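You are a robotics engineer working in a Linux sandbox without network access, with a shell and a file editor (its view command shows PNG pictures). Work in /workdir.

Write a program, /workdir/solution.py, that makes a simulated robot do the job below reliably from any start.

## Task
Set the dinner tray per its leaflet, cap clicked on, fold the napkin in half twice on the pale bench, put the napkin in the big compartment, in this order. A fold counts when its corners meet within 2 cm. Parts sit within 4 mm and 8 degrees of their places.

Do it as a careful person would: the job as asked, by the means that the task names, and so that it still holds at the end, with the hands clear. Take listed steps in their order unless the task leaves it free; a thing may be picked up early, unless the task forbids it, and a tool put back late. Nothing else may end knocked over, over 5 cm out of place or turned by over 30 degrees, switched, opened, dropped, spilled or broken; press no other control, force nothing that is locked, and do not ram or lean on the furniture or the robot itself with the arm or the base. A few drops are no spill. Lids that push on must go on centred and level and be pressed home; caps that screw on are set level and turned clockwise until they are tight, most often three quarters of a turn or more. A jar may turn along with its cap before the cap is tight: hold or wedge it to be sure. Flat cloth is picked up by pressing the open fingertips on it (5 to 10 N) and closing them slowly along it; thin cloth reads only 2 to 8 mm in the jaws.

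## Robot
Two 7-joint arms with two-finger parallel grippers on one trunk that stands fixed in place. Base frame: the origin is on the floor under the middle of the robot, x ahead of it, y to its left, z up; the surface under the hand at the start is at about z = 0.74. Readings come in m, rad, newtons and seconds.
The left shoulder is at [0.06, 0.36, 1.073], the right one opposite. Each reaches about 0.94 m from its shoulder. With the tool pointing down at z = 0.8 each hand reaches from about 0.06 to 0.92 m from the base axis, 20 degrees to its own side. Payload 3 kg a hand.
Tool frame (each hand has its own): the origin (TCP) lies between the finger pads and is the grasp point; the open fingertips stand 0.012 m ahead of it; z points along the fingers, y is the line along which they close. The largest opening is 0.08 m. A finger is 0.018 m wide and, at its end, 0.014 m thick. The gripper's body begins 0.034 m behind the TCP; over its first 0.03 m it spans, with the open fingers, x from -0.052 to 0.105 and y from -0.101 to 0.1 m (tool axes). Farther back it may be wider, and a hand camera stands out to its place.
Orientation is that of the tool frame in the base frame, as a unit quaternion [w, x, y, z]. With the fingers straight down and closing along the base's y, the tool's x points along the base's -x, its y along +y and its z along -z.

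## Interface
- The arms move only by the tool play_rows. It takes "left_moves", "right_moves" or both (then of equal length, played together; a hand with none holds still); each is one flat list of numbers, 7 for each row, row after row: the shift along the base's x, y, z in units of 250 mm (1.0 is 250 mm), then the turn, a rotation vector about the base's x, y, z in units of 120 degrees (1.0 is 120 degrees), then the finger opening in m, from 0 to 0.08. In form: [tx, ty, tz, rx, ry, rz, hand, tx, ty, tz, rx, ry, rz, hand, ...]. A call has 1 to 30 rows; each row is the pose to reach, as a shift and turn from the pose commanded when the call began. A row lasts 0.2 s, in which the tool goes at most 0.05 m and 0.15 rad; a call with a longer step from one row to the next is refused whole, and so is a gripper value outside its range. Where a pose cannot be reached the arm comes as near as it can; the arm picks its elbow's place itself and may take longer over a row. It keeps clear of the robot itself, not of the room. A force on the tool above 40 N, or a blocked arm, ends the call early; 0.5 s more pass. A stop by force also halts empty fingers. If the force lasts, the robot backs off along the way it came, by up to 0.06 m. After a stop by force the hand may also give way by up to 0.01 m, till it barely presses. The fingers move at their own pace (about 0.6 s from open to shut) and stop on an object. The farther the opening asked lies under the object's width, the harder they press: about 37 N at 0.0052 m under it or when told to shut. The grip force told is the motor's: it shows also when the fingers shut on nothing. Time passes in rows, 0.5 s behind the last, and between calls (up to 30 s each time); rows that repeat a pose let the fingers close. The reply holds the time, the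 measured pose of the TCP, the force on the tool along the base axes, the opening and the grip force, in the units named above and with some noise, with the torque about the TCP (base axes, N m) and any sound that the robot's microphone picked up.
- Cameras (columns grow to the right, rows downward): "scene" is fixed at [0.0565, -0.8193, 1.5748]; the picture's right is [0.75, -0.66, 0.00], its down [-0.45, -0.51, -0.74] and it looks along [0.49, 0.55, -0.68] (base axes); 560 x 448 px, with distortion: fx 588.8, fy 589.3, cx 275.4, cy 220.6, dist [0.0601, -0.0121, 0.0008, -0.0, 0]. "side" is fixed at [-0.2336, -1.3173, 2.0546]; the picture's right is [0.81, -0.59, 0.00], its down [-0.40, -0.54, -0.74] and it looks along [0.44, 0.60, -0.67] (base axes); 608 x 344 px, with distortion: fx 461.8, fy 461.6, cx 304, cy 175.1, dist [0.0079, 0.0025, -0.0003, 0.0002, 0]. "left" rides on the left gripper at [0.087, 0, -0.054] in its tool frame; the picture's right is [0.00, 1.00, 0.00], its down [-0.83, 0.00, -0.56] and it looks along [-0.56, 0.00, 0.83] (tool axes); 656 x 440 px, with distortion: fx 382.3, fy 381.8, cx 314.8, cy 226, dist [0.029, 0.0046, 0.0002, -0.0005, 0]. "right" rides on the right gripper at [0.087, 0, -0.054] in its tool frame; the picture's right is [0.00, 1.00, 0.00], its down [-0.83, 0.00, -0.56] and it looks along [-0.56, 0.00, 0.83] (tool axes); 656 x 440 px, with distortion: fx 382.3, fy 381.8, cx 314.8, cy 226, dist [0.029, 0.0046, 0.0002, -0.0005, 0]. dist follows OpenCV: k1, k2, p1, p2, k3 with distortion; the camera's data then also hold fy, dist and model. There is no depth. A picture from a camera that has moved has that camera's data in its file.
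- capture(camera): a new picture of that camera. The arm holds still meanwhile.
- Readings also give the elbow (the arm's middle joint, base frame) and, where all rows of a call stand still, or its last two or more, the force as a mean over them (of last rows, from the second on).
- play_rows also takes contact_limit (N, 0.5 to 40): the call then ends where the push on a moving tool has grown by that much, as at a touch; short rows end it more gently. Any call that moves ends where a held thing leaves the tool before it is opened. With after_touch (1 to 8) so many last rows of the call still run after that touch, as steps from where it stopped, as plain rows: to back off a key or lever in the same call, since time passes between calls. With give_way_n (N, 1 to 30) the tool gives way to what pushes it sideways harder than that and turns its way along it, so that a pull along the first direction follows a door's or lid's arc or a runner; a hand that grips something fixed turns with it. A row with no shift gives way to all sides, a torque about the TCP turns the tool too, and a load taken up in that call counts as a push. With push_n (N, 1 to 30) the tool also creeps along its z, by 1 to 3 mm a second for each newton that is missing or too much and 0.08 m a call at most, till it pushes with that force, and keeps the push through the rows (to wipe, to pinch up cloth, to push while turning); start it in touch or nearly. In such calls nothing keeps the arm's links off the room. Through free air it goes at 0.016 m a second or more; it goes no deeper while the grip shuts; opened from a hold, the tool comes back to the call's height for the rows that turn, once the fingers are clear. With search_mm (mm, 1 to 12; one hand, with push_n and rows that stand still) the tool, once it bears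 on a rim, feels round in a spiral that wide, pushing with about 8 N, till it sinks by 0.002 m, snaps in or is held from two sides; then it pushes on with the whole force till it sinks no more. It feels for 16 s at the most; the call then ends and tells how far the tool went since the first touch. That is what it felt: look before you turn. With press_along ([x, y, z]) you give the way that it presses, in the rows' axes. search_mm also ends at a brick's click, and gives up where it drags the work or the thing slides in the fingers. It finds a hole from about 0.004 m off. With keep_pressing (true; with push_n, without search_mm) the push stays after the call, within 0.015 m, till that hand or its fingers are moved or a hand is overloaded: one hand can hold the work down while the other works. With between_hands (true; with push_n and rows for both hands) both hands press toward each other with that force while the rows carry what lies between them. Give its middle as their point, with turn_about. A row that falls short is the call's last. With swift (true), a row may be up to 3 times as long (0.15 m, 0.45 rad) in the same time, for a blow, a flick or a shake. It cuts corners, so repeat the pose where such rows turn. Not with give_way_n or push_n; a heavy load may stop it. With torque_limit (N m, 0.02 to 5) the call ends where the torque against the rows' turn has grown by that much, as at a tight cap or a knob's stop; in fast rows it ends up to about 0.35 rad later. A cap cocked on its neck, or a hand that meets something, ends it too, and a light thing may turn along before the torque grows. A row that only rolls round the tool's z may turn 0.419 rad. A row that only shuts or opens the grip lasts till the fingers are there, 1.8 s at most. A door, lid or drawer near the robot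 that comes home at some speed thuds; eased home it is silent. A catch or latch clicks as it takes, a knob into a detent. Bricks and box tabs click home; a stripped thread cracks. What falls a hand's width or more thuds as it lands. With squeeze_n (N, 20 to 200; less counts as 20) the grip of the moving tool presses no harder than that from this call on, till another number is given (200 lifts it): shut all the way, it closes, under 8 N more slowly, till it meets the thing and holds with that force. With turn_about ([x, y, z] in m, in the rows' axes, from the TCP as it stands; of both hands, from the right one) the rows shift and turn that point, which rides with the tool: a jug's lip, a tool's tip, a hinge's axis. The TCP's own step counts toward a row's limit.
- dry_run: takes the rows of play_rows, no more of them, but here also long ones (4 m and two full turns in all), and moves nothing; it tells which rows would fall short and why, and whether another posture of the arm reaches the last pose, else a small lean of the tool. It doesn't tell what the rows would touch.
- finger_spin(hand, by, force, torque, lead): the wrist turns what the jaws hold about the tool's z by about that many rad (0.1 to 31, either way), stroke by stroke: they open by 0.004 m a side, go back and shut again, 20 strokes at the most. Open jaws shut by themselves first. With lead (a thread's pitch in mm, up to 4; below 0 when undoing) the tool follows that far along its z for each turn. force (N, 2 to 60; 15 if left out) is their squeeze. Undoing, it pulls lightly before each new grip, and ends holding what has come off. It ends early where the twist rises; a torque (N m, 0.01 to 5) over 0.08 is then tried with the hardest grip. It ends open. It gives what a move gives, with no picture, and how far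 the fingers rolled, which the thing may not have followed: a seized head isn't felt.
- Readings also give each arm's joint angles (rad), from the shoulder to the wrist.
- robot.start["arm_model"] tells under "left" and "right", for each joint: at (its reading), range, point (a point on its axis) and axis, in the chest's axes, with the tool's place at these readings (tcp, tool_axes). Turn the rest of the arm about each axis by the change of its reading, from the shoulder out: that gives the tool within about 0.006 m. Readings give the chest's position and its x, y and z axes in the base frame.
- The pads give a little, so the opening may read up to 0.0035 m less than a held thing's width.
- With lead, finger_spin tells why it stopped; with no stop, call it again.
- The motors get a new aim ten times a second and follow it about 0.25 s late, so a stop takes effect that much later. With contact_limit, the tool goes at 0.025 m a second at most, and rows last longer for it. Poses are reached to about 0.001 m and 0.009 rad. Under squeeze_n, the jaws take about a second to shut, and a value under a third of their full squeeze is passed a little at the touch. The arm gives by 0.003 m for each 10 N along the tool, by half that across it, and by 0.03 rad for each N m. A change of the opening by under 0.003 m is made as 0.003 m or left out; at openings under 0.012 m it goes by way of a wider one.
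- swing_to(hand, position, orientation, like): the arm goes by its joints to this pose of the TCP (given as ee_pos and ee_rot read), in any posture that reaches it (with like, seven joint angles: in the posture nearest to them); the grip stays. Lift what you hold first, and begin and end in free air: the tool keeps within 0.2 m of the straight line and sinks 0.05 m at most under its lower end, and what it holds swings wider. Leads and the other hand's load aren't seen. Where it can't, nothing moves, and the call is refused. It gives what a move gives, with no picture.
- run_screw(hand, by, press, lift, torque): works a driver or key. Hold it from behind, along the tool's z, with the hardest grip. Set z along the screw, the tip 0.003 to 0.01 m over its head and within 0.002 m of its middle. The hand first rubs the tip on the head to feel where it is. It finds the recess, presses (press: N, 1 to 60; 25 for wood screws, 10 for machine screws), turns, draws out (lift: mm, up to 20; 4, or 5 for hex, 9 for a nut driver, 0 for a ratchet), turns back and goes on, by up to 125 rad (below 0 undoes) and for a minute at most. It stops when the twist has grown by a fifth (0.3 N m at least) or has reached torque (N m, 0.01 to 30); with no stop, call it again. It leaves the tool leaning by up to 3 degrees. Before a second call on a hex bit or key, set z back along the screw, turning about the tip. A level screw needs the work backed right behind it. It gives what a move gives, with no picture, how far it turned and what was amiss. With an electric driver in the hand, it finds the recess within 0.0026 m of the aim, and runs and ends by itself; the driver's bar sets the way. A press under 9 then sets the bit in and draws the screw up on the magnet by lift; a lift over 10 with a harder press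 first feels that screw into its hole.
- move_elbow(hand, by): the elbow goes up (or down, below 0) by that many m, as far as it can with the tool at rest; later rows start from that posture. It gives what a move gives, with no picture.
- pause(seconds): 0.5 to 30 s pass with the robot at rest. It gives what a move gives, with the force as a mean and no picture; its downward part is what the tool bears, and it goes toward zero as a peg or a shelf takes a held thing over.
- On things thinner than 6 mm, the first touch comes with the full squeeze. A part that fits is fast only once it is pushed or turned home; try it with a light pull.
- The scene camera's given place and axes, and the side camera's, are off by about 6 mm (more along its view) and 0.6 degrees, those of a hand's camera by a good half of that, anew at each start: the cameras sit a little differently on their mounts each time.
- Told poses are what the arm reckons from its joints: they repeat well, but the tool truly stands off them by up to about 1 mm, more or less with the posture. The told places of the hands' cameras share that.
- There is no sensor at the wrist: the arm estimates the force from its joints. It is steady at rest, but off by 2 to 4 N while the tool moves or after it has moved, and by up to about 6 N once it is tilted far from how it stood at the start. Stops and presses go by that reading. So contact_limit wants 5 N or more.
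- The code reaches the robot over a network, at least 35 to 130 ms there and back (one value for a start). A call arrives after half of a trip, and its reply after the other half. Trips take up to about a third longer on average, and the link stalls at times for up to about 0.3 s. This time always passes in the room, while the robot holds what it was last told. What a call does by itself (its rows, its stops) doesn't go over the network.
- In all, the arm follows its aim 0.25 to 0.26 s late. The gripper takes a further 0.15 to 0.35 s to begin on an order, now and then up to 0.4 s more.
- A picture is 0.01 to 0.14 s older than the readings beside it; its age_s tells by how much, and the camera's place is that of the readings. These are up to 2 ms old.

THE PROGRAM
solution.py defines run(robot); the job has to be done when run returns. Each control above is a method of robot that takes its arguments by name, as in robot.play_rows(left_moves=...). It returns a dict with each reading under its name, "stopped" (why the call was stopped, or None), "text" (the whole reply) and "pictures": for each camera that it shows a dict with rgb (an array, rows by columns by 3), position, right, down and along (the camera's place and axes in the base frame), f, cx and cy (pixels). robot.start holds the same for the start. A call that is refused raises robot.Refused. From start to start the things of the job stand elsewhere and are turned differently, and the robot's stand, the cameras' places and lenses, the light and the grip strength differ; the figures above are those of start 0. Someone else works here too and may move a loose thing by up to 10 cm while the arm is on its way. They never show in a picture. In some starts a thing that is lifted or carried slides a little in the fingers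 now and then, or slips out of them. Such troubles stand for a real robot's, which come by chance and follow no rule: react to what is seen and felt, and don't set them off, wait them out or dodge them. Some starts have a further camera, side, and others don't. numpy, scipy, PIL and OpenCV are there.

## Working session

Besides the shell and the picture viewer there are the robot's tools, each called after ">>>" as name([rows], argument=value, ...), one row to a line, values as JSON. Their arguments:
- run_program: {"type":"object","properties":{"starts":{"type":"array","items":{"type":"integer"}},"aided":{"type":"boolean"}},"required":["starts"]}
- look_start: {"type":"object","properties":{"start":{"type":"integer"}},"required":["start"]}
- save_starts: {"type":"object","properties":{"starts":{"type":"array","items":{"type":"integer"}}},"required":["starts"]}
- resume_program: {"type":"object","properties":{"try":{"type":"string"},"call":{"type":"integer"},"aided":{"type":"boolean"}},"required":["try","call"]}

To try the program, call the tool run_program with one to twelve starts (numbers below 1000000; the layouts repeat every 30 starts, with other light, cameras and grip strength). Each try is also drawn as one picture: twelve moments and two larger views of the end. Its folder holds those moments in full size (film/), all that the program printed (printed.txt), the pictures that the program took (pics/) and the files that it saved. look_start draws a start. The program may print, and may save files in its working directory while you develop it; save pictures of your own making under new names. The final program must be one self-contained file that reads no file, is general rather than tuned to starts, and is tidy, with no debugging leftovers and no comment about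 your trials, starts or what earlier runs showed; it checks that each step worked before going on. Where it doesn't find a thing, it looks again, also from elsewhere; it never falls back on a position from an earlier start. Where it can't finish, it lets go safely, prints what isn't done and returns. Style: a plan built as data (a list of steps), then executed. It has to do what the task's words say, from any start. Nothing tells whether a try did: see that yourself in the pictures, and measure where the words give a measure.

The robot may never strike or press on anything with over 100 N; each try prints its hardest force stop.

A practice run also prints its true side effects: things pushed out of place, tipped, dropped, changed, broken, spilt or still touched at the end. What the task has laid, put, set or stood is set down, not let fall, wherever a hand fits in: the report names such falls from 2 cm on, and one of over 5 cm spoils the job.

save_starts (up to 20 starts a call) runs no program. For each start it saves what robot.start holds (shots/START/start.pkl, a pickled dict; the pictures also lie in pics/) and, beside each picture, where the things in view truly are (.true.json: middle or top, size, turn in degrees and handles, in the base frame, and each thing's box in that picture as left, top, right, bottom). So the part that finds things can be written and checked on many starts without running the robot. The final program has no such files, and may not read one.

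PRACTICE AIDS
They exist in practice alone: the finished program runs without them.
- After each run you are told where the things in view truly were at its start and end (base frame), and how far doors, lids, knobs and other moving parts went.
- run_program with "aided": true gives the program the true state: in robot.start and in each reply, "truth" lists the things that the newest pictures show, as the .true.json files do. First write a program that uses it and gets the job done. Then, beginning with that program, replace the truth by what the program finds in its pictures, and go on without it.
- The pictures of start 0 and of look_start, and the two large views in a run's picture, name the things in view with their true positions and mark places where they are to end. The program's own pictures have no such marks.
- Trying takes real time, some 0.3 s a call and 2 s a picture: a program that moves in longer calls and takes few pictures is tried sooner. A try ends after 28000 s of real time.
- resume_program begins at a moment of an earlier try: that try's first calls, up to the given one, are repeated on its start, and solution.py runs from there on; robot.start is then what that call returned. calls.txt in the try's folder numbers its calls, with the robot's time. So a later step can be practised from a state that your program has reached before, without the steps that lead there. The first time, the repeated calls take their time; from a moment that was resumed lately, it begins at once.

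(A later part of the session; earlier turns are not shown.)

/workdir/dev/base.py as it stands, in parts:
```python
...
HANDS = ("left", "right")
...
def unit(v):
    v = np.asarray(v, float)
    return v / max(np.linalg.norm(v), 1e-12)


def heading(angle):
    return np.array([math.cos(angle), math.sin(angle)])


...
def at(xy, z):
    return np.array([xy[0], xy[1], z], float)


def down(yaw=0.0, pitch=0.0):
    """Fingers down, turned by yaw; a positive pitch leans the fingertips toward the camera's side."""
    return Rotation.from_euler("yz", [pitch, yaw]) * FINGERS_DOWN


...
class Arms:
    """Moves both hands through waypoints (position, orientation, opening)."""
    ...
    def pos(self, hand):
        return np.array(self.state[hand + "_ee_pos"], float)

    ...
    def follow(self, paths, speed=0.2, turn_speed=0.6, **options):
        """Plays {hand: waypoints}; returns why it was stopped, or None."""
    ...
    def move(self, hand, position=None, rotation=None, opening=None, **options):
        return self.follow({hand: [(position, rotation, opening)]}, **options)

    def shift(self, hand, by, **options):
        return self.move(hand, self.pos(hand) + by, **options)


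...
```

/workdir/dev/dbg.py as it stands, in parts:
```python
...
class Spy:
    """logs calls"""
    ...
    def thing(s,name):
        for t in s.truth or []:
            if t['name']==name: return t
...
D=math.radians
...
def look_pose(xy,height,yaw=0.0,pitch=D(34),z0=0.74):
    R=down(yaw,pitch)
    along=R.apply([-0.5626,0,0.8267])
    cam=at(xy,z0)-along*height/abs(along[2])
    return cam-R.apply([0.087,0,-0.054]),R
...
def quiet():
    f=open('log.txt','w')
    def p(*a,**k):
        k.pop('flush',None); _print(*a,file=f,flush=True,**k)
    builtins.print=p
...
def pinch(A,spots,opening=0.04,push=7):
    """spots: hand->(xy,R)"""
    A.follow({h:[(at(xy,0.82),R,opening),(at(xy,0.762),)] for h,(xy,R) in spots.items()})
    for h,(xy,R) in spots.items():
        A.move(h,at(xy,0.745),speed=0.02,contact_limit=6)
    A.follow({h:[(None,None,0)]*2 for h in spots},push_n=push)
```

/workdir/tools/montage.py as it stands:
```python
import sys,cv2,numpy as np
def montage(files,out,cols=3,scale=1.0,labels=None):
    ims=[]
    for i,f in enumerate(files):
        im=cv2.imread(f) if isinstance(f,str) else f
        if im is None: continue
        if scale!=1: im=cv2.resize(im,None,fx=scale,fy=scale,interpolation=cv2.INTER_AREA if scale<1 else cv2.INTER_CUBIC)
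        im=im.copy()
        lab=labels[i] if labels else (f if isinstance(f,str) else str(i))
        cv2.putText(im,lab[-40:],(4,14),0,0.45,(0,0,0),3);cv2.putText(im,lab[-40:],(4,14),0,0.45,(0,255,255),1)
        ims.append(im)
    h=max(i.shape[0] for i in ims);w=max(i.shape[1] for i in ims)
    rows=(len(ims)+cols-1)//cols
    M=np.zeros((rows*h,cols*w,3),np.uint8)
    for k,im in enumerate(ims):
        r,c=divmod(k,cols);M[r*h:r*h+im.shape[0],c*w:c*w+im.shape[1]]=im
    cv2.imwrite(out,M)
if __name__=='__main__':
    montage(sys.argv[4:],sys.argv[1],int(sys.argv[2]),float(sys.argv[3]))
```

```bash
cd /workdir; cat runs/007_start3/solution.py; sed 's/stops so far.*//' runs/007_start3/log.txt | cut -c1-420 | tail -32; cat runs/007_start3/calls.txt | tail -12 | cut -c1-150; cat tools/pics.sh
```

```text
import sys; sys.path.insert(0,'/workdir/dev')
from dbg import *
def run(robot):
    quiet(); robot=Spy(robot); A=Arms(robot); s=start_no()
    def cap(c):
        r=robot.capture(camera=c); t=robot.thing('napkin'); print('napkin',t and (t['own_corners'],t['top_z'],t['lies_open'])); return np.array(t['own_corners'])
    v={3:0,9:1,27:2}[s]
    A.move('left',[0.55,0.5,1.05],down(D(-45)))
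    C=cap('left')
    ins=[0.014,0.02,0.024][v]
    c1=C[1,:2]+ins
    A.move('right',[0.5,0.0,1.0],down(D(45)),0.04)
    A.move('right',at(c1,0.9))
    pinch(A,{'right':(c1,down(D(45)))},0.04)
    cap('right')
    A.follow({'right':[(A.pos('right')+[0,0,0.04],),([0.63,0.02,0.80],)]},speed=0.12)
    p,R=look_pose([0.66,0.27],0.33,D(-45),D(15))
    A.move('left',p,R,0.08)
    C=cap('left')
    u=unit(C[1,:2]-C[0,:2]); n=np.array([-u[1],u[0]])
    spot=C[0,:2]+ins*(u+n); yaw=math.atan2(*(u+n)[::-1])
    A.move('left',at(spot,0.9),down(yaw),0.04)
    pinch(A,{'left':(spot,down(yaw))})
    cap('left')
    A.shift('left',[0,0,0.05])
    cap('left')
    mid=(A.pos('left')+A.pos('right'))/2
    d=A.pos('left')-A.pos('right'); a0=math.atan2(d[1],d[0])
    def pose(m,a,w=0.30-2*ins+0.003):
        e=at(heading(a),0)*w/2
        return {'left':(m+e,down(a-D(135))),'right':(m-e,down(a-D(45)))}
    seq=[pose(at(mid,0.92),a0),pose(np.array([0.58,0.1,1.06]),(a0+D(90))/2),pose(np.array([0.55,-0.05,1.07]),D(90)),pose(np.array([0.66,-0.21,1.06]),D(90))]
    A.follow({h:[q[h] for q in seq] for h in HANDS},speed=0.15)
    cap('side');cap('scene')
    seq=[pose(np.array([0.65,-0.21,1.03]),D(90)),pose(np.array([0.38,-0.21,0.76]),D(90))]
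    A.follow({h:[q[h] for q in seq] for h in HANDS},speed=0.12)
    cap('side')
    A.follow({h:[(None,None,0.04),(A.pos(h)+[0,0,0.03],),(A.pos(h)+[0.05,0,0.2],)] for h in HANDS})
    A.move('left',[0.45,0.3,1.05],down(0))
    p,R=look_pose([0.52,-0.2],0.45)
    A.move('right',p,R,0.08)
    cap('right')
  #4 play_rows {} rt=1.7 t=6.7 | r[7] [0.6077, 0.2012, 0.8996] F[1.5, 0.4, 0.0] o=0.04 g=0.1
  #5 play_rows {} rt=2.3 t=8.0 | r[4] [0.6083, 0.2015, 0.7641] F[1.0, 2.0, 0.9] o=0.04 g=0.0
  #6 play_rows {'contact_limit': 6} rt=3.0 t=9.5 | r[5] [0.6085, 0.201, 0.7535] F[0.6, 1.9, 2.2] o=0.04 g=0.0 || stopped in row 4 (right hand): touch
  #7 play_rows {'push_n': 7} rt=4.7 t=11.3 | r[2] [0.6088, 0.2013, 0.7537] F[-1.1, 1.9, 7.4] o=0.0019 g=40.9
  #8 capture {'camera': 'right'} rt=1.4
napkin ([[0.612, 0.33, 0.741], [0.597, 0.183, 0.744], [0.752, 0.199, 0.741], [0.734, 0.344, 0.741]], 0.804, 0.26)
  #9 play_rows {} rt=9.2 t=14.0 | r[10] [0.629, 0.02, 0.7968] F[2.3, 1.8, 0.6] o=0.0019 g=41.0
  #10 play_rows {} rt=6.7 t=16.0 | l[6] [0.6287, 0.3018, 0.9951] F[-1.2, -0.3, 0.0] o=0.08 g=0.1
  #11 capture {'camera': 'left'} rt=1.5
napkin ([[0.537, 0.271, 0.741], [0.614, 0.005, 0.781], [0.775, 0.199, 0.741], [0.755, 0.319, 0.741]], 0.808, 0.51)
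  #12 play_rows {} rt=3.7 t=17.5 | l[4] [0.5542, 0.2621, 0.9003] F[-1.3, 0.0, 0.6] o=0.04 g=0.0
  #13 play_rows {} rt=6.0 t=19.4 | l[5] [0.5548, 0.2605, 0.766] F[-2.1, -0.2, 2.7] o=0.04 g=0.2 || 
  #14 play_rows {'contact_limit': 6} rt=4.5 t=20.4 | l[6] [0.5539, 0.2608, 0.766] F[-1.6, -0.4, 2.2] o=0.04 g=0.1 || 
  #15 play_rows {'push_n': 7} rt=8.4 t=22.8 | l[2] [0.5542, 0.2605, 0.7606] F[-3.1, -0.5, 6.6] o=0.0018 g=41.4 || 
  #16 capture {'camera': 'left'} rt=1.4
napkin ([[0.54, 0.281, 0.742], [0.614, 0.005, 0.781], [0.775, 0.199, 0.741], [0.755, 0.319, 0.741]], 0.808, 0.48)
  #17 play_rows {} rt=4.0 t=24.0 | l[2] [0.5541, 0.2609, 0.8078] F[0.3, -1.2, 0.0] o=0.0018 g=40.9 || 
  #18 capture {'camera': 'left'} rt=1.4
napkin ([[0.537, 0.283, 0.78], [0.614, 0.005, 0.781], [0.775, 0.199, 0.741], [0.755, 0.319, 0.741]], 0.807, 0.49)
  #19 play_rows {} rt=17.3 t=29.6 | l[24] [0.6592, -0.073, 1.0605] F[-2.0, -2.5, 0.4] o=0.0018 g=41.1 | r[24] [0.6598, -0.3468, 1.0607] F[0.7, 3.5, 0.9] o=0.0019 g=41.0 || 
  #20 capture {'camera': 'side'} rt=1.7
napkin ([[0.644, -0.051, 1.028], [0.647, -0.361, 1.041], [0.699, -0.381, 0.805], [0.691, -0.075, 0.778]], 1.07, 0.19)
  #21 capture {'camera': 'scene'} rt=1.1
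napkin ([[0.644, -0.05, 1.028], [0.647, -0.361, 1.041], [0.682, -0.379, 0.803], [0.686, -0.074, 0.777]], 1.069, 0.17)
  #22 play_rows {} rt=12.6 t=34.0 | l[18] [0.3817, -0.0739, 0.7613] F[0.5, -2.2, 1.6] o=0.0018 g=41.6 | r[18] [0.3793, -0.3482, 0.7596] F[2.3, 3.5, 2.5] o=0.0019 g=41.2 || 
  #23 capture {'camera': 'side'} rt=1.3
napkin ([[0.371, -0.062, 0.74], [0.365, -0.363, 0.743], [0.647, -0.375, 0.741], [0.65, -0.054, 0.741]], 0.77, 0.89)
  #24 play_rows {} rt=3.7 t=36.5 | l[7] [0.4311, -0.0719, 0.9606] F[-0.7, 0.4, -0.8] o=0.0398 g=0.0 | r[7] [0.4298, -0.3485, 0.9591] F[1.7, 1.1, 0.1] o=0.0398 g=0.0 || 
  #25 play_rows {} rt=3.0 t=39.1 | l[10] [0.45, 0.2999, 1.0494] F[-1.0, -1.9, 0.0] o=0.0398 g=0.0 || 
  #26 play_rows {} rt=1.7 t=41.5 | r[9] [0.56, -0.2002, 1.0962] F[1.8, 0.3, -0.1] o=0.0799 g=0.0 || 
  #27 capture {'camera': 'right'} rt=1.2
napkin ([[0.346, -0.06, 0.741], [0.352, -0.366, 0.741], [0.647, -0.375, 0.741], [0.65, -0.054, 0.741]], 0.76, 0.95)
16 22.9 s capture
17 24.0 s play_rows
18 24.1 s capture
19 29.6 s play_rows
20 29.6 s capture
21 29.8 s capture
22 34.0 s play_rows
23 34.0 s capture
24 36.5 s play_rows
25 39.1 s play_rows
26 41.5 s play_rows
27 41.5 s capture
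#!/bin/bash
# pics.sh out cols scale filter dirs...
o=$1;c=$2;s=$3;f=$4;shift 4
python3 /workdir/tools/montage.py /workdir/view/$o.png $c $s $(for d in "$@"; do ls /workdir/runs/$d/pics/*.png | grep -v /000_ | grep -E "$f"; done)
```

View /workdir/runs/007_start3/film.png

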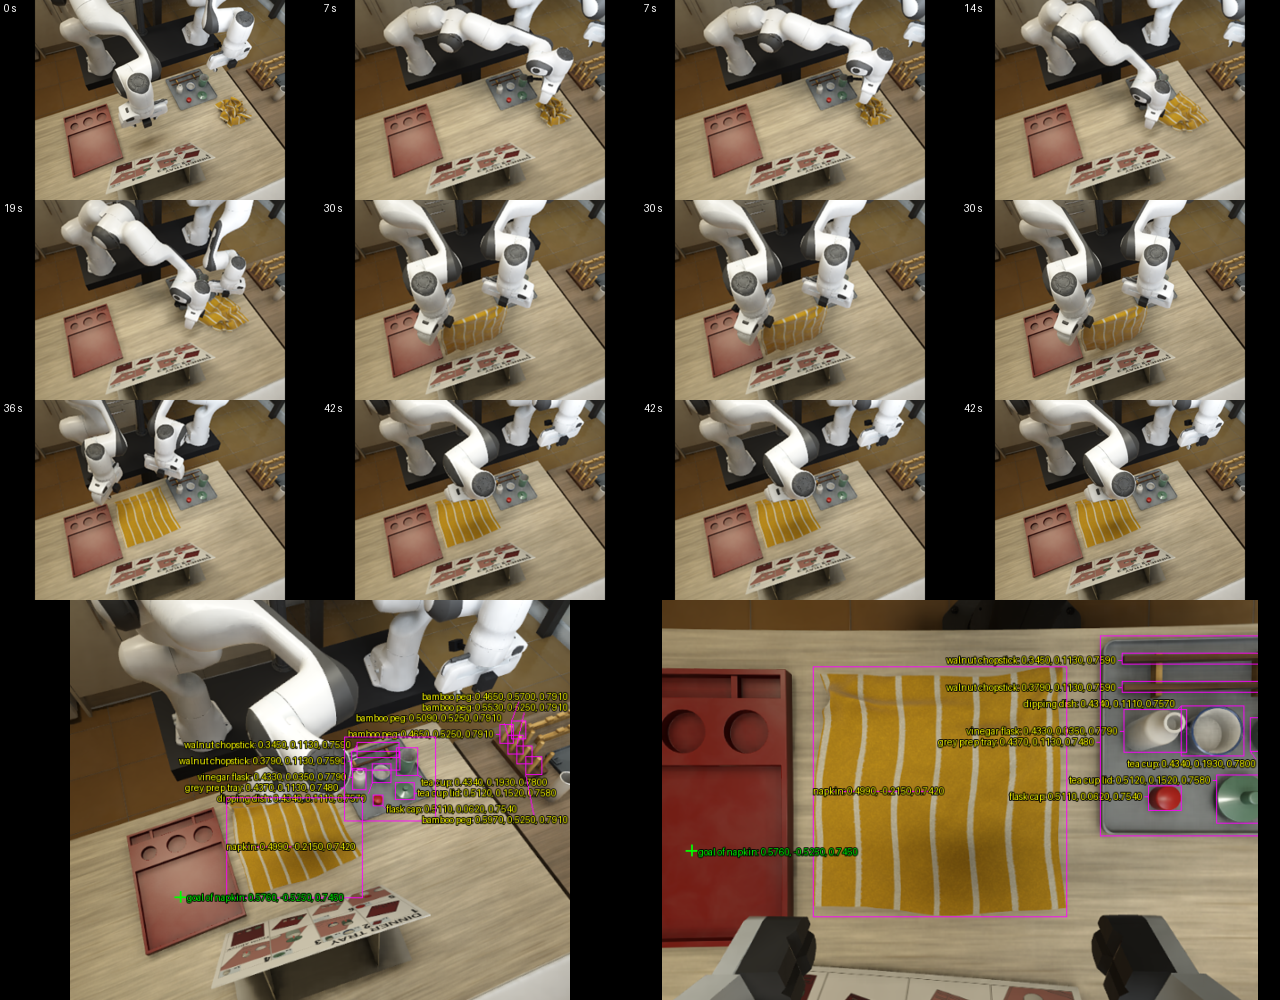

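```bash
cd /workdir; cat > solution.py <<'E'
import sys; sys.path.insert(0,'/workdir/dev')
from dbg import *
def run(robot):
    quiet(); robot=Spy(robot); A=Arms(robot)
    for h in HANDS: A.grip[h]=0
    def cap(c):
        r=robot.capture(camera=c); t=robot.thing('napkin'); print('napkin',t); return np.array(t['own_corners'])
    def both(x,z,y=-0.215,w=0.276): return {'left':([x,y+w/2,z],down(D(-45))),'right':([x,y-w/2,z],down(D(45)))}
    def go(*seq,**k): return A.follow({h:[q[h] for q in seq] for h in HANDS},**k)
    go(both(0.38,1.075),speed=0.15)
    C=cap('scene')
    go(both(0.40,1.02),both(0.60,0.845),speed=0.1)
    C=cap('scene'); cap('left'); cap('right')
    go(both(0.56,0.87),both(0.47,0.81),speed=0.1)
    C=cap('scene'); cap('left'); cap('right')
    go({'left':(at(C[3,:2]+[0.014,-0.018],0.762),),'right':(at(C[2,:2]+[0.014,0.018],0.762),)},speed=0.08)
    C=cap('scene'); cap('left'); cap('right')
    A.follow({h:[(None,None,0.04),(A.pos(h)+[0,0,0.03],),(A.pos(h)+[0.05,0,0.2],)] for h in HANDS})
    A.move('left',[0.45,0.3,1.05],down(0))
    p,R=look_pose([0.5,-0.215],0.36)
    A.move('right',p,R,0.08)
    cap('right')
E
```

```text
(no output)
```

>>> resume_program(try="007_start3", call=21, aided=true)

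```text
start 3: the program ran to its end; ended at 50 s after 18 calls; force stops 1, the hardest at 40 N; side effects: none; picture: runs/011_start3/film.png
truly, at the start (base frame, m): tea cup middle [0.434, 0.193, 0.78], turned -90.0 degrees; dipping dish middle [0.434, 0.111, 0.757], turned -90.0 degrees; vinegar flask middle [0.433, 0.035, 0.779], turned -90.0 degrees; tea cup lid middle [0.512, 0.152, 0.758], turned -90.0 degrees; walnut chopstick middle [0.345, 0.113, 0.759], turned -90.0 degrees; walnut chopstick middle [0.379, 0.113, 0.759], turned -90.0 degrees; flask cap middle [0.511, 0.062, 0.754], turned -90.0 degrees; napkin middle [0.672, 0.265, 0.757], its own corners [[0.613, 0.327, 0.741], [0.594, 0.187, 0.741], [0.751, 0.199, 0.741], [0.734, 0.344, 0.741]], 25% lying open; pale bench top [0.696, -0.25, 0.74], turned -90.0 degrees; big compartment top [0.576, -0.525, 0.745], turned -90.0 degrees; dinner tray leaflet middle [0.826, -0.26, 0.873], turned -95.0 degrees; grey prep tray middle [0.437, 0.113, 0.748], turned -90.0 degrees; bamboo peg middle [0.509, 0.525, 0.791], turned -90.0 degrees; bamboo peg middle [0.553, 0.525, 0.791], turned -90.0 degrees; bamboo peg middle [0.465, 0.525, 0.791], turned -90.0 degrees; bamboo peg middle [0.597, 0.525, 0.791], turned -90.0 degrees
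truly, at the end (base frame, m): tea cup middle [0.434, 0.193, 0.78], turned -90.0 degrees; dipping dish middle [0.434, 0.111, 0.757], turned -90.0 degrees; vinegar flask middle [0.433, 0.035, 0.779], turned -90.0 degrees; tea cup lid middle [0.512, 0.152, 0.758], turned -90.0 degrees; walnut chopstick middle [0.345, 0.113, 0.759], turned -90.0 degrees; walnut chopstick middle [0.379, 0.113, 0.759], turned -90.0 degrees; flask cap middle [0.511, 0.062, 0.754], turned -90.0 degrees; napkin middle [0.493, -0.232, 0.745], its own corners [[0.396, -0.088, 0.741], [0.453, -0.388, 0.748], [0.449, -0.395, 0.741], [0.407, -0.085, 0.741]], 47% lying open; pale bench top [0.696, -0.25, 0.74], turned -90.0 degrees; big compartment top [0.576, -0.526, 0.745], turned -90.0 degrees; dinner tray leaflet middle [0.826, -0.26, 0.873], turned -95.0 degrees; bamboo peg middle [0.465, 0.525, 0.791], turned -90.0 degrees; bamboo peg middle [0.509, 0.525, 0.791], turned -90.0 degrees; bamboo peg middle [0.553, 0.525, 0.791], turned -90.0 degrees; grey prep tray middle [0.437, 0.113, 0.748], turned -90.0 degrees; bamboo peg middle [0.597, 0.525, 0.791], turned -90.0 degrees
```

```bash
cd /workdir; cat > tools/log.sh <<'E'
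#!/bin/bash
sed 's/stops so far.*//; s/ rt=[0-9.]*//; s/play_rows //; s/{} //' /workdir/runs/$1/log.txt | grep -v " capture " | cut -c1-${2:-260}
E
chmod +x tools/log.sh; tools/log.sh 011_start3 420; tools/pics.sh a 3 0.7 . 011_start3
```

```text
  #1 t=32.4 | l[10] [0.3811, -0.0771, 1.0752] F[-0.1, -4.1, 0.8] o=0.0018 g=41.3 | r[10] [0.3806, -0.3527, 1.0739] F[0.9, 3.7, -1.0] o=0.0019 g=41.4 || 
napkin {'name': 'napkin', 'centre': [0.391, -0.223, 0.954], 'corners': [[0.361, -0.059, 1.056], [0.381, -0.385, 0.819], [0.393, -0.38, 0.929], [0.4, -0.068, 0.987]], 'top_z': 1.084, 'own_corners': [[0.365, -0.055, 1.043], [0.367, -0.366, 1.055], [0.381, -0.385, 0.819], [0.377, -0.077, 0.795]], 'lies_open': 0.13}
  #3 t=36.5 | l[17] [0.5987, -0.0776, 0.8458] F[-1.4, -2.6, 0.7] o=0.0018 g=41.2 | r[17] [0.5994, -0.3531, 0.8463] F[0.7, 4.9, 1.2] o=0.0019 g=40.8 || 
napkin {'name': 'napkin', 'centre': [0.555, -0.224, 0.773], 'corners': [[0.414, -0.079, 0.741], [0.45, -0.39, 0.741], [0.611, -0.377, 0.767], [0.618, -0.066, 0.807]], 'top_z': 0.856, 'own_corners': [[0.584, -0.055, 0.813], [0.586, -0.366, 0.827], [0.45, -0.39, 0.741], [0.414, -0.079, 0.741]], 'lies_open': 0.63}
napkin {'name': 'napkin', 'centre': [0.555, -0.224, 0.772], 'corners': [[0.414, -0.079, 0.741], [0.45, -0.39, 0.741], [0.611, -0.377, 0.766], [0.618, -0.065, 0.807]], 'top_z': 0.855, 'own_corners': [[0.584, -0.055, 0.813], [0.586, -0.366, 0.827], [0.45, -0.39, 0.741], [0.414, -0.079, 0.741]], 'lies_open': 0.62}
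napkin {'name': 'napkin', 'centre': [0.555, -0.224, 0.772], 'corners': [[0.414, -0.079, 0.741], [0.45, -0.39, 0.741], [0.611, -0.377, 0.766], [0.617, -0.065, 0.807]], 'top_z': 0.855, 'own_corners': [[0.584, -0.055, 0.813], [0.586, -0.366, 0.827], [0.45, -0.39, 0.741], [0.414, -0.079, 0.741]], 'lies_open': 0.62}
  #7 t=39.2 | l[9] [0.4702, -0.0769, 0.8098] F[0.2, -3.9, 1.6] o=0.0018 g=41.5 | r[9] [0.4698, -0.3525, 0.8103] F[3.0, 4.1, 0.8] o=0.0019 g=41.1 || 
napkin {'name': 'napkin', 'centre': [0.502, -0.224, 0.759], 'corners': [[0.414, -0.079, 0.741], [0.45, -0.39, 0.741], [0.575, -0.383, 0.741], [0.561, -0.067, 0.757]], 'top_z': 0.82, 'own_corners': [[0.454, -0.055, 0.777], [0.457, -0.366, 0.792], [0.45, -0.39, 0.741], [0.414, -0.079, 0.741]], 'lies_open': 0.47}
napkin {'name': 'napkin', 'centre': [0.502, -0.224, 0.759], 'corners': [[0.414, -0.079, 0.741], [0.45, -0.39, 0.741], [0.575, -0.383, 0.741], [0.561, -0.067, 0.757]], 'top_z': 0.82, 'own_corners': [[0.454, -0.055, 0.777], [0.457, -0.366, 0.792], [0.45, -0.39, 0.741], [0.414, -0.079, 0.741]], 'lies_open': 0.47}
napkin {'name': 'napkin', 'centre': [0.502, -0.224, 0.759], 'corners': [[0.414, -0.079, 0.741], [0.45, -0.39, 0.741], [0.575, -0.383, 0.742], [0.561, -0.067, 0.757]], 'top_z': 0.82, 'own_corners': [[0.455, -0.055, 0.777], [0.457, -0.366, 0.792], [0.45, -0.39, 0.741], [0.414, -0.079, 0.741]], 'lies_open': 0.47}
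  #11 t=41.1 | l[5] [0.4288, -0.0978, 0.7626] F[0.9, -5.2, 1.2] o=0.0018 g=41.5 | r[5] [0.4631, -0.3714, 0.7621] F[1.5, 6.2, 0.7] o=0.0019 g=40.9 || 
napkin {'name': 'napkin', 'centre': [0.493, -0.231, 0.745], 'corners': [[0.409, -0.08, 0.744], [0.45, -0.396, 0.741], [0.577, -0.384, 0.741], [0.547, -0.068, 0.75]], 'top_z': 0.772, 'own_corners': [[0.418, -0.086, 0.74], [0.45, -0.386, 0.744], [0.45, -0.396, 0.741], [0.406, -0.089, 0.74]], 'lies_open': 0.46}
napkin {'name': 'napkin', 'centre': [0.493, -0.231, 0.745], 'corners': [[0.409, -0.08, 0.744], [0.45, -0.396, 0.741], [0.577, -0.384, 0.741], [0.547, -0.068, 0.75]], 'top_z': 0.772, 'own_corners': [[0.418, -0.086, 0.74], [0.449, -0.386, 0.744], [0.45, -0.396, 0.741], [0.405, -0.089, 0.74]], 'lies_open': 0.46}
napkin {'name': 'napkin', 'centre': [0.493, -0.231, 0.745], 'corners': [[0.409, -0.08, 0.744], [0.45, -0.396, 0.741], [0.577, -0.384, 0.741], [0.547, -0.068, 0.75]], 'top_z': 0.772, 'own_corners': [[0.418, -0.086, 0.74], [0.449, -0.386, 0.744], [0.45, -0.396, 0.741], [0.405, -0.089, 0.74]], 'lies_open': 0.46}
  #15 t=44.7 | l[7] [0.4789, -0.0954, 0.9606] F[-1.3, -0.9, 0.8] o=0.0398 g=0.1 | r[7] [0.5145, -0.3728, 0.9614] F[-0.1, 0.9, 0.5] o=0.0398 g=0.1 || 
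  #16 t=47.5 | l[11] [0.4493, 0.3, 1.0508] F[-0.7, -1.6, -0.3] o=0.0398 g=0.2 || 
  #17 t=50.1 | r[9] [0.5401, -0.2145, 1.0067] F[2.4, 0.9, -0.4] o=0.0799 g=0.0 || 
napkin {'name': 'napkin', 'centre': [0.493, -0.232, 0.745], 'corners': [[0.396, -0.088, 0.741], [0.449, -0.395, 0.741], [0.576, -0.385, 0.741], [0.548, -0.069, 0.749]], 'top_z': 0.771, 'own_corners': [[0.396, -0.088, 0.741], [0.453, -0.388, 0.748], [0.449, -0.395, 0.741], [0.407, -0.085, 0.741]], 'lies_open': 0.47}
```

View /workdir/view/a.png

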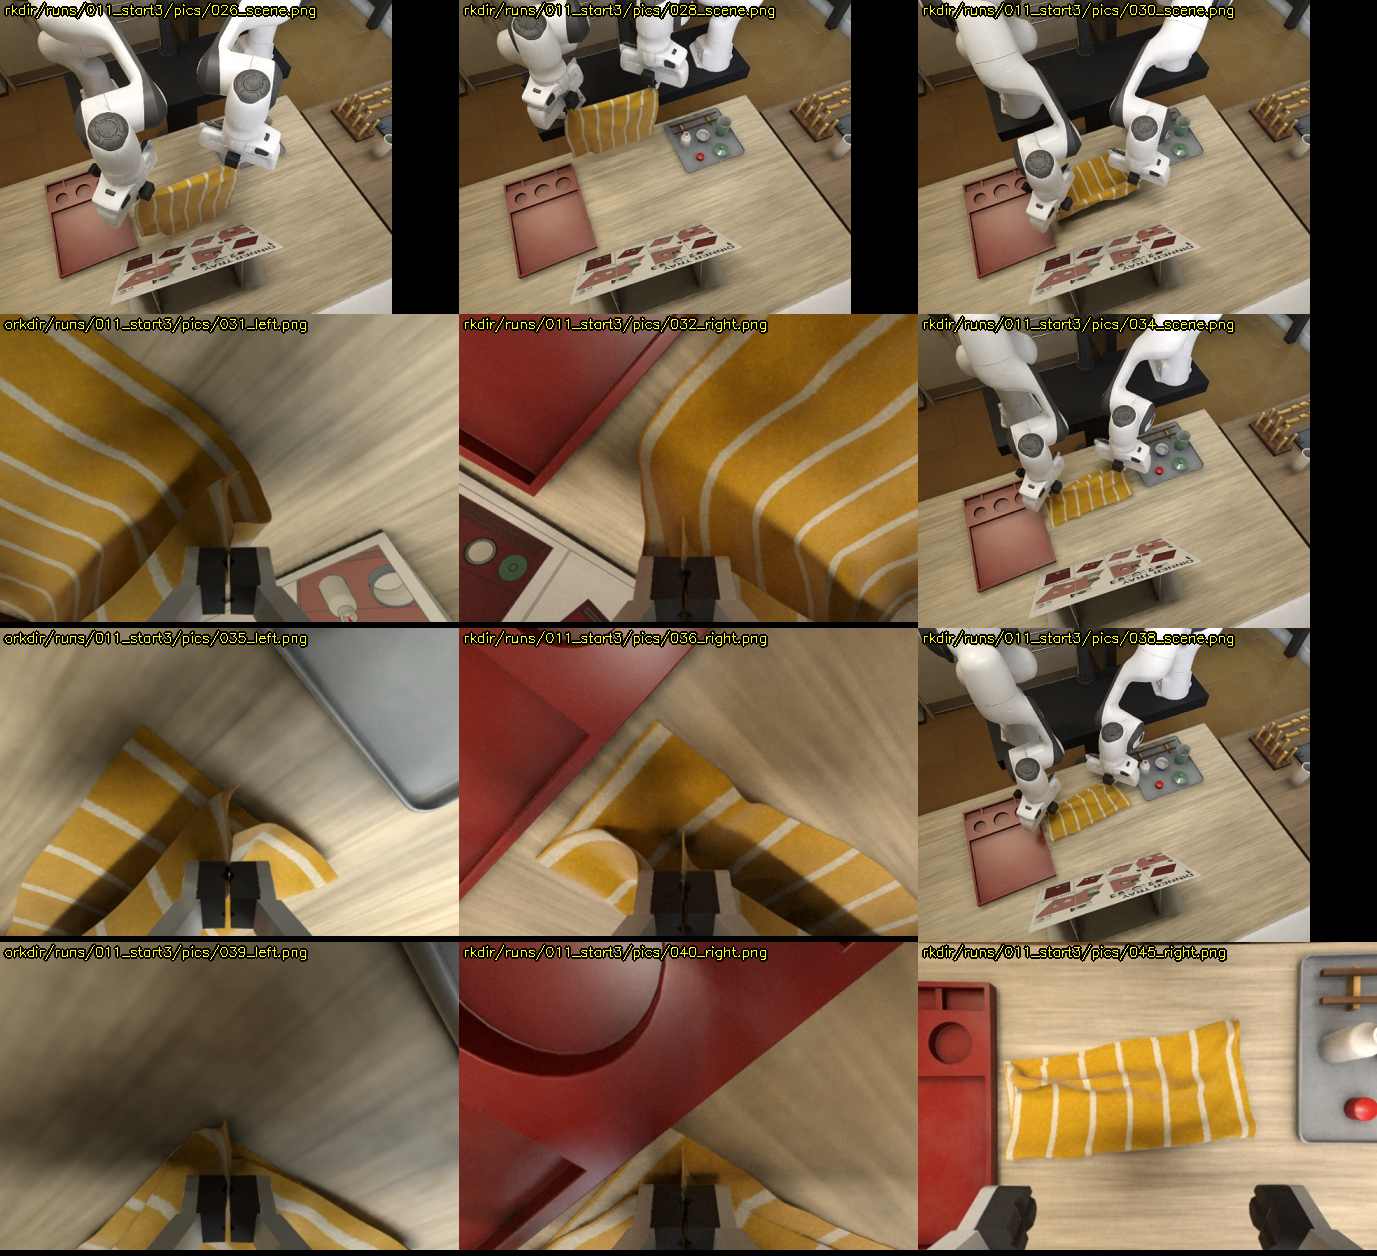

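```bash
cd /workdir; tail -2 runs/011_start3/calls.txt
cat > solution.py <<'E'
import sys; sys.path.insert(0,'/workdir/dev')
from dbg import *
def run(robot):
    quiet(); robot=Spy(robot); A=Arms(robot)
    def cap(c):
        r=robot.capture(camera=c); t=robot.thing('napkin'); print('napkin',t['own_corners'],t['corners'],t['top_z'],t['lies_open']); return np.array(t['own_corners']),np.array(t['corners'])
    def go(*seq,**k):
        why=A.follow({h:[q[h] for q in seq] for h in HANDS},**k)
        if why: print('WHY',why)
    C,O=cap('right')
    near=(C[0,:2]+C[3,:2])/2; far=O[np.argmax(O[:,0]+O[:,1]),:2]
    e=unit(far-near); n=np.array([e[1],-e[0]]); a=math.atan2(e[1],e[0])
    pr=near+0.014*e+0.035*n; pl=far-0.014*e+0.035*n
    A.move('right',at(pr,0.9),down(a),0.04)
    A.follow({'left':[([0.58,0.2,1.0],down(D(-90)),0.04),(at(pl,0.9)+[0.05,0.1,0],down(a-D(180))),(at(pl,0.9),)]})
    cap('scene')
    pinch(A,{'left':(pl,down(a-D(180))),'right':(pr,down(a))})
    cap('left'); cap('right')
    w=np.linalg.norm(pl-pr); m=(pl+pr)/2
    def both(x,y,z,a=D(90)):
        d=at(heading(a),0)*w/2
        return {'left':(np.array([x,y,z])+d,down(a-D(180))),'right':(np.array([x,y,z])-d,down(a))}
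    go(both(*m,0.79,a),both(m[0],m[1]-0.1,0.95,a),both(m[0],m[1]-0.1,1.06,a),both(0.44,-0.2,1.07,(a+D(90))/2),both(0.38,-0.2,1.07),speed=0.12)
    cap('scene')
    go(both(0.40,-0.2,1.02),both(0.60,-0.2,0.845),speed=0.1)
    cap('scene')
    go(both(0.56,-0.2,0.87),both(0.49,-0.2,0.81),speed=0.1)
    cap('left'); C,O=cap('right')
    t=(C[1,:2]+C[2,:2])/2
    go(both(t[0]+0.03,t[1]+0.014+w/2,0.764),speed=0.08)
    cap('left'); cap('right')
    A.follow({h:[(None,None,0.04),(A.pos(h)+[0,0,0.03],),(A.pos(h)+[0.0,0,0.2],)] for h in HANDS})
    A.move('left',[0.45,0.3,1.05],down(0))
    p,R=look_pose([0.5,-0.215],0.33)
    A.move('right',p,R,0.08)
    cap('right')
E
```

```text
38 50.1 s play_rows
39 50.2 s capture
```

>>> resume_program(try="011_start3", call=39, aided=true)

```text
start 3: the program ran to its end; ended at 92 s after 25 calls; force stops 0; side effects: none; picture: runs/012_start3/film.png
truly, at the start (base frame, m): tea cup middle [0.434, 0.193, 0.78], turned -90.0 degrees; dipping dish middle [0.434, 0.111, 0.757], turned -90.0 degrees; vinegar flask middle [0.433, 0.035, 0.779], turned -90.0 degrees; tea cup lid middle [0.512, 0.152, 0.758], turned -90.0 degrees; walnut chopstick middle [0.345, 0.113, 0.759], turned -90.0 degrees; walnut chopstick middle [0.379, 0.113, 0.759], turned -90.0 degrees; flask cap middle [0.511, 0.062, 0.754], turned -90.0 degrees; napkin middle [0.672, 0.265, 0.757], its own corners [[0.613, 0.327, 0.741], [0.594, 0.187, 0.741], [0.751, 0.199, 0.741], [0.734, 0.344, 0.741]], 25% lying open; pale bench top [0.696, -0.25, 0.74], turned -90.0 degrees; big compartment top [0.576, -0.525, 0.745], turned -90.0 degrees; dinner tray leaflet middle [0.826, -0.26, 0.873], turned -95.0 degrees; grey prep tray middle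 [0.437, 0.113, 0.748], turned -90.0 degrees; bamboo peg middle [0.509, 0.525, 0.791], turned -90.0 degrees; bamboo peg middle [0.553, 0.525, 0.791], turned -90.0 degrees; bamboo peg middle [0.465, 0.525, 0.791], turned -90.0 degrees; bamboo peg middle [0.597, 0.525, 0.791], turned -90.0 degrees
truly, at the end (base frame, m): tea cup middle [0.434, 0.193, 0.78], turned -90.0 degrees; dipping dish middle [0.434, 0.111, 0.757], turned -90.0 degrees; vinegar flask middle [0.433, 0.035, 0.779], turned -90.0 degrees; tea cup lid middle [0.512, 0.152, 0.758], turned -90.0 degrees; walnut chopstick middle [0.345, 0.113, 0.759], turned -90.0 degrees; walnut chopstick middle [0.379, 0.113, 0.759], turned -90.0 degrees; flask cap middle [0.511, 0.062, 0.754], turned -90.0 degrees; napkin middle [0.488, -0.229, 0.745], its own corners [[0.388, -0.144, 0.741], [0.423, -0.378, 0.741], [0.449, -0.394, 0.741], [0.408, -0.081, 0.741]], 47% lying open; pale bench top [0.696, -0.25, 0.74], turned -90.0 degrees; big compartment top [0.576, -0.526, 0.745], turned -90.0 degrees; dinner tray leaflet middle [0.826, -0.26, 0.873], turned -95.0 degrees; bamboo peg middle [0.465, 0.525, 0.791], turned -90.0 degrees; bamboo peg middle [0.509, 0.525, 0.791], turned -90.0 degrees; bamboo peg middle [0.553, 0.525, 0.791], turned -90.0 degrees; grey prep tray middle [0.437, 0.113, 0.748], turned -90.0 degrees; bamboo peg middle [0.597, 0.525, 0.791], turned -90.0 degrees
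```

```bash
cd /workdir; tools/log.sh 012_start3 300;  ls runs/012_start3/pics/*.png | tail -12 | xargs python3 tools/montage.py view/a.png 4 0.5
```

```text
napkin [[0.396, -0.088, 0.741], [0.453, -0.388, 0.748], [0.449, -0.395, 0.741], [0.407, -0.085, 0.741]] [[0.396, -0.088, 0.741], [0.449, -0.395, 0.741], [0.576, -0.385, 0.741], [0.548, -0.069, 0.749]] 0.771 0.47
  #2 t=52.1 | r[6] [0.4197, -0.12, 0.8999] F[1.9, 1.3, 1.5] o=0.0398 g=0.0 || 
  #3 t=60.4 | l[30] [0.5502, -0.0808, 0.8995] F[-0.8, -0.2, 0.9] o=0.0398 g=0.1 || left hand SHORT: row 30 (row 30: joint 1 at its end (1 is at the shoulder); short by 0.027 m and 0.0 rad) / 
napkin [[0.396, -0.088, 0.741], [0.453, -0.388, 0.748], [0.449, -0.395, 0.741], [0.407, -0.085, 0.741]] [[0.396, -0.088, 0.741], [0.449, -0.395, 0.741], [0.576, -0.385, 0.741], [0.548, -0.069, 0.749]] 0.771 0.47
  #5 t=61.3 | l[5] [0.549, -0.0819, 0.8955] F[-1.3, 0.3, -0.5] o=0.0398 g=0.0 | r[5] [0.4202, -0.1191, 0.8731] F[3.3, 0.8, 1.2] o=0.0398 g=0.2 || left hand SHORT: row 1 (row 1: joint 1 at its end (1 is at the shoulder); short by 0.023 m and 0.0 rad) / 
  #6 {'contact_limit': 6} t=62.5 | l[20] [0.5494, -0.0822, 0.8879] F[-0.5, 0.2, 1.8] o=0.0398 g=0.0 || left hand SHORT: row 3 (row 3: joint 1 at its end (1 is at the shoulder); short by 0.005 m and 0.0 rad) / 
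  #7 {'contact_limit': 6} t=66.5 | r[17] [0.4193, -0.1197, 0.8068] F[0.1, 0.4, 2.2] o=0.0398 g=0.0 || 
  #8 {'contact_limit': 6} t=70.2 | r[16] [0.4197, -0.1194, 0.7545] F[2.4, 1.7, 1.4] o=0.0398 g=0.1 || 
  #9 {'push_n': 7} t=75.9 | l[2] [0.5499, -0.0815, 0.8582] F[-1.4, -1.6, 2.6] o=0.0 g=31.7 | r[2] [0.42, -0.119, 0.7541] F[1.9, 1.5, 6.8] o=0.0024 g=6.2 || 
napkin [[0.385, -0.109, 0.74], [0.431, -0.38, 0.741], [0.449, -0.394, 0.741], [0.408, -0.088, 0.741]] [[0.385, -0.109, 0.74], [0.449, -0.394, 0.741], [0.575, -0.381, 0.741], [0.546, -0.068, 0.75]] 0.765 0.47
napkin [[0.385, -0.109, 0.74], [0.431, -0.38, 0.741], [0.449, -0.394, 0.741], [0.408, -0.088, 0.741]] [[0.385, -0.109, 0.74], [0.449, -0.394, 0.741], [0.575, -0.381, 0.741], [0.546, -0.068, 0.75]] 0.765 0.47
  #12 t=77.1 | l[16] [0.5501, -0.0815, 0.8582] F[-1.3, -1.0, 1.4] o=0.0 g=31.7 | r[16] [0.4193, -0.1204, 0.7603] F[1.4, 1.0, -1.7] o=0.0023 g=6.2 || left hand SHORT: row 1 (row 1: joint 1 at its end (1 is at the shoulder); short by 0.019 m and 0.0 rad) / 
WHY fell short
napkin [[0.384, -0.111, 0.742], [0.431, -0.38, 0.741], [0.449, -0.394, 0.741], [0.408, -0.084, 0.741]] [[0.384, -0.111, 0.742], [0.449, -0.394, 0.741], [0.575, -0.381, 0.741], [0.545, -0.069, 0.751]] 0.765 0.47
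  #14 t=79.2 | l[29] [0.5309, -0.0876, 0.8801] F[-0.8, 0.0, 0.6] o=0.0 g=31.0 | r[29] [0.4158, -0.1469, 0.8119] F[1.0, 0.3, -1.3] o=0.0023 g=6.3 || left hand SHORT: row 3 (row 3: joint 1 at its end (1 is at the shoulder); short by 0.016 m and 0.087 rad) / 
WHY fell short
napkin [[0.38, -0.147, 0.792], [0.431, -0.38, 0.741], [0.449, -0.394, 0.741], [0.408, -0.081, 0.741]] [[0.408, -0.081, 0.741], [0.449, -0.394, 0.741], [0.575, -0.381, 0.741], [0.533, -0.072, 0.748]] 0.812 0.46
  #16 t=80.1 | l[16] [0.5324, -0.0866, 0.88] F[-2.2, -1.1, 0.5] o=0.0 g=31.6 | r[16] [0.4293, -0.1575, 0.8176] F[0.2, 0.8, -1.9] o=0.0023 g=6.1 || left hand SHORT: row 1 (row 1: joint 1 at its end (1 is at the shoulder); short by 0.005 m and 0.087 rad) / 
WHY fell short
napkin [[0.394, -0.161, 0.798], [0.423, -0.378, 0.741], [0.449, -0.394, 0.741], [0.408, -0.081, 0.741]] [[0.408, -0.081, 0.741], [0.423, -0.378, 0.741], [0.575, -0.381, 0.741], [0.533, -0.073, 0.749]] 0.818 0.47
napkin [[0.394, -0.161, 0.798], [0.423, -0.378, 0.741], [0.449, -0.394, 0.741], [0.408, -0.081, 0.741]] [[0.408, -0.081, 0.741], [0.423, -0.378, 0.741], [0.575, -0.381, 0.741], [0.533, -0.073, 0.75]] 0.818 0.47
  #19 t=81.1 | l[15] [0.5321, -0.0877, 0.8791] F[0.5, 0.1, 1.0] o=0.0 g=31.5 | r[15] [0.4313, -0.1713, 0.814] F[2.8, 0.9, -0.2] o=0.0023 g=6.3 || left hand SHORT: row 1 (row 1: joint 1 at its end (1 is at the shoulder); short by 0.014 m and 0.07 rad) / 
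WHY fell short
napkin [[0.397, -0.177, 0.794], [0.423, -0.378, 0.741], [0.449, -0.394, 0.741], [0.408, -0.081, 0.741]] [[0.408, -0.081, 0.741], [0.423, -0.378, 0.741], [0.575, -0.381, 0.741], [0.531, -0.074, 0.754]] 0.814 0.46
napkin [[0.397, -0.177, 0.794], [0.423, -0.378, 0.741], [0.449, -0.394, 0.741], [0.408, -0.081, 0.741]] [[0.408, -0.081, 0.741], [0.423, -0.378, 0.741], [0.575, -0.381, 0.741], [0.531, -0.074, 0.754]] 0.814 0.46
  #22 t=84.1 | l[7] [0.5342, -0.0866, 1.0005] F[0.3, 0.0, -0.4] o=0.04 g=0.1 | r[7] [0.4318, -0.173, 0.9451] F[-0.4, 1.3, -0.8] o=0.0403 g=0.0 || left hand SHORT: row 5 (row 5: joint 1 at its end (1 is at the shoulder); short by 0.011 m and 0.0 rad) / 
  #23 t=89.5 | l[24] [0.4497, 0.3, 1.0498] F[1.1, -2.8, 1.9] o=0.04 g=0.1 || 
  #24 t=91.4 | r[7] [0.5407, -0.2143, 0.9776] F[1.1, 2.1, 0.8] o=0.08 g=0.0 || 
napkin [[0.388, -0.144, 0.741], [0.423, -0.378, 0.741], [0.449, -0.394, 0.741], [0.408, -0.081, 0.741]] [[0.408, -0.081, 0.741], [0.423, -0.378, 0.741], [0.575, -0.381, 0.741], [0.534, -0.072, 0.745]] 0.775 0.47
```

View /workdir/view/a.png

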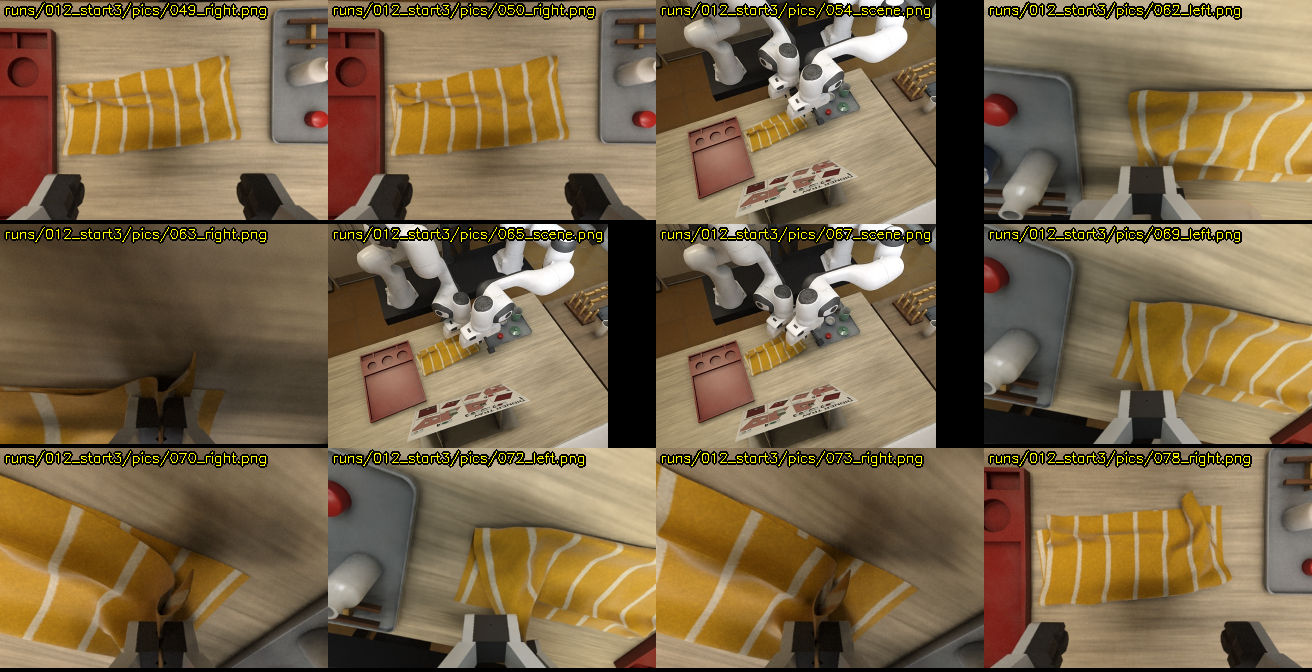

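```bash
cd /workdir; cat > solution.py <<'E'
import sys; sys.path.insert(0,'/workdir/dev')
from dbg import *
def run(robot):
    quiet(); robot=Spy(robot); A=Arms(robot); h='right'
    def cap(c):
        r=robot.capture(camera=c); t=robot.thing('napkin'); print('napkin',t['own_corners'],t['top_z'],t['lies_open']); return np.array(t['own_corners']),np.array(t['corners'])
    for xy,yaw,op,push,slow in [((0.445,-0.125),45,0.06,10,0),((0.47,-0.20),0,0.05,15,0),((0.50,-0.27),90,0.06,7,1),((0.51,-0.34),0,0.04,5,1),((0.51,-0.12),0,0.06,20,0)]:
        print('PINCH',xy,yaw,op,push,slow)
        A.follow({h:[(at(xy,0.82),down(D(yaw)),op),(at(xy,0.768),)]})
        A.move(h,at(xy,0.745),speed=0.02,contact_limit=6)
        if slow: A.follow({h:[(None,None,g) for g in np.r_[op,op,np.arange(op,0.012,-0.003),0,0]]},push_n=push)
        else: A.follow({h:[(None,None,op)]*2+[(None,None,0)]*2},push_n=push)
        cap(h)
        A.shift(h,[0,0,0.03],speed=0.05)
        cap('scene')
        A.shift(h,[0,0,-0.03],speed=0.05)
        A.move(h,None,None,op)
        A.shift(h,[0,0,0.04])
    A.move('right',*look_pose([0.5,-0.215],0.33),0.08)
    cap('right')
E
```

```text
(no output)
```

>>> resume_program(try="011_start3", call=39, aided=true)

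```text
start 3: the program ran to its end; ended at 131 s after 47 calls; force stops 0; side effects: none; picture: runs/013_start3/film.png
truly, at the start (base frame, m): tea cup middle [0.434, 0.193, 0.78], turned -90.0 degrees; dipping dish middle [0.434, 0.111, 0.757], turned -90.0 degrees; vinegar flask middle [0.433, 0.035, 0.779], turned -90.0 degrees; tea cup lid middle [0.512, 0.152, 0.758], turned -90.0 degrees; walnut chopstick middle [0.345, 0.113, 0.759], turned -90.0 degrees; walnut chopstick middle [0.379, 0.113, 0.759], turned -90.0 degrees; flask cap middle [0.511, 0.062, 0.754], turned -90.0 degrees; napkin middle [0.672, 0.265, 0.757], its own corners [[0.613, 0.327, 0.741], [0.594, 0.187, 0.741], [0.751, 0.199, 0.741], [0.734, 0.344, 0.741]], 25% lying open; pale bench top [0.696, -0.25, 0.74], turned -90.0 degrees; big compartment top [0.576, -0.525, 0.745], turned -90.0 degrees; dinner tray leaflet middle [0.826, -0.26, 0.873], turned -95.0 degrees; grey prep tray middle [0.437, 0.113, 0.748], turned -90.0 degrees; bamboo peg middle [0.509, 0.525, 0.791], turned -90.0 degrees; bamboo peg middle [0.553, 0.525, 0.791], turned -90.0 degrees; bamboo peg middle [0.465, 0.525, 0.791], turned -90.0 degrees; bamboo peg middle [0.597, 0.525, 0.791], turned -90.0 degrees
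truly, at the end (base frame, m): tea cup middle [0.434, 0.193, 0.78], turned -90.0 degrees; dipping dish middle [0.434, 0.111, 0.757], turned -90.0 degrees; vinegar flask middle [0.433, 0.035, 0.779], turned -90.0 degrees; tea cup lid middle [0.512, 0.152, 0.758], turned -90.0 degrees; walnut chopstick middle [0.345, 0.113, 0.759], turned -90.0 degrees; walnut chopstick middle [0.379, 0.113, 0.759], turned -90.0 degrees; flask cap middle [0.511, 0.062, 0.754], turned -90.0 degrees; napkin middle [0.486, -0.201, 0.744], its own corners [[0.384, -0.068, 0.744], [0.42, -0.351, 0.741], [0.461, -0.368, 0.741], [0.402, -0.06, 0.741]], 49% lying open; pale bench top [0.696, -0.25, 0.74], turned -90.0 degrees; big compartment top [0.576, -0.526, 0.745], turned -90.0 degrees; dinner tray leaflet middle [0.826, -0.26, 0.873], turned -95.0 degrees; bamboo peg middle [0.465, 0.525, 0.791], turned -90.0 degrees; bamboo peg middle [0.509, 0.525, 0.791], turned -90.0 degrees; bamboo peg middle [0.553, 0.525, 0.791], turned -90.0 degrees; grey prep tray middle [0.437, 0.113, 0.748], turned -90.0 degrees; bamboo peg middle [0.597, 0.525, 0.791], turned -90.0 degrees
```

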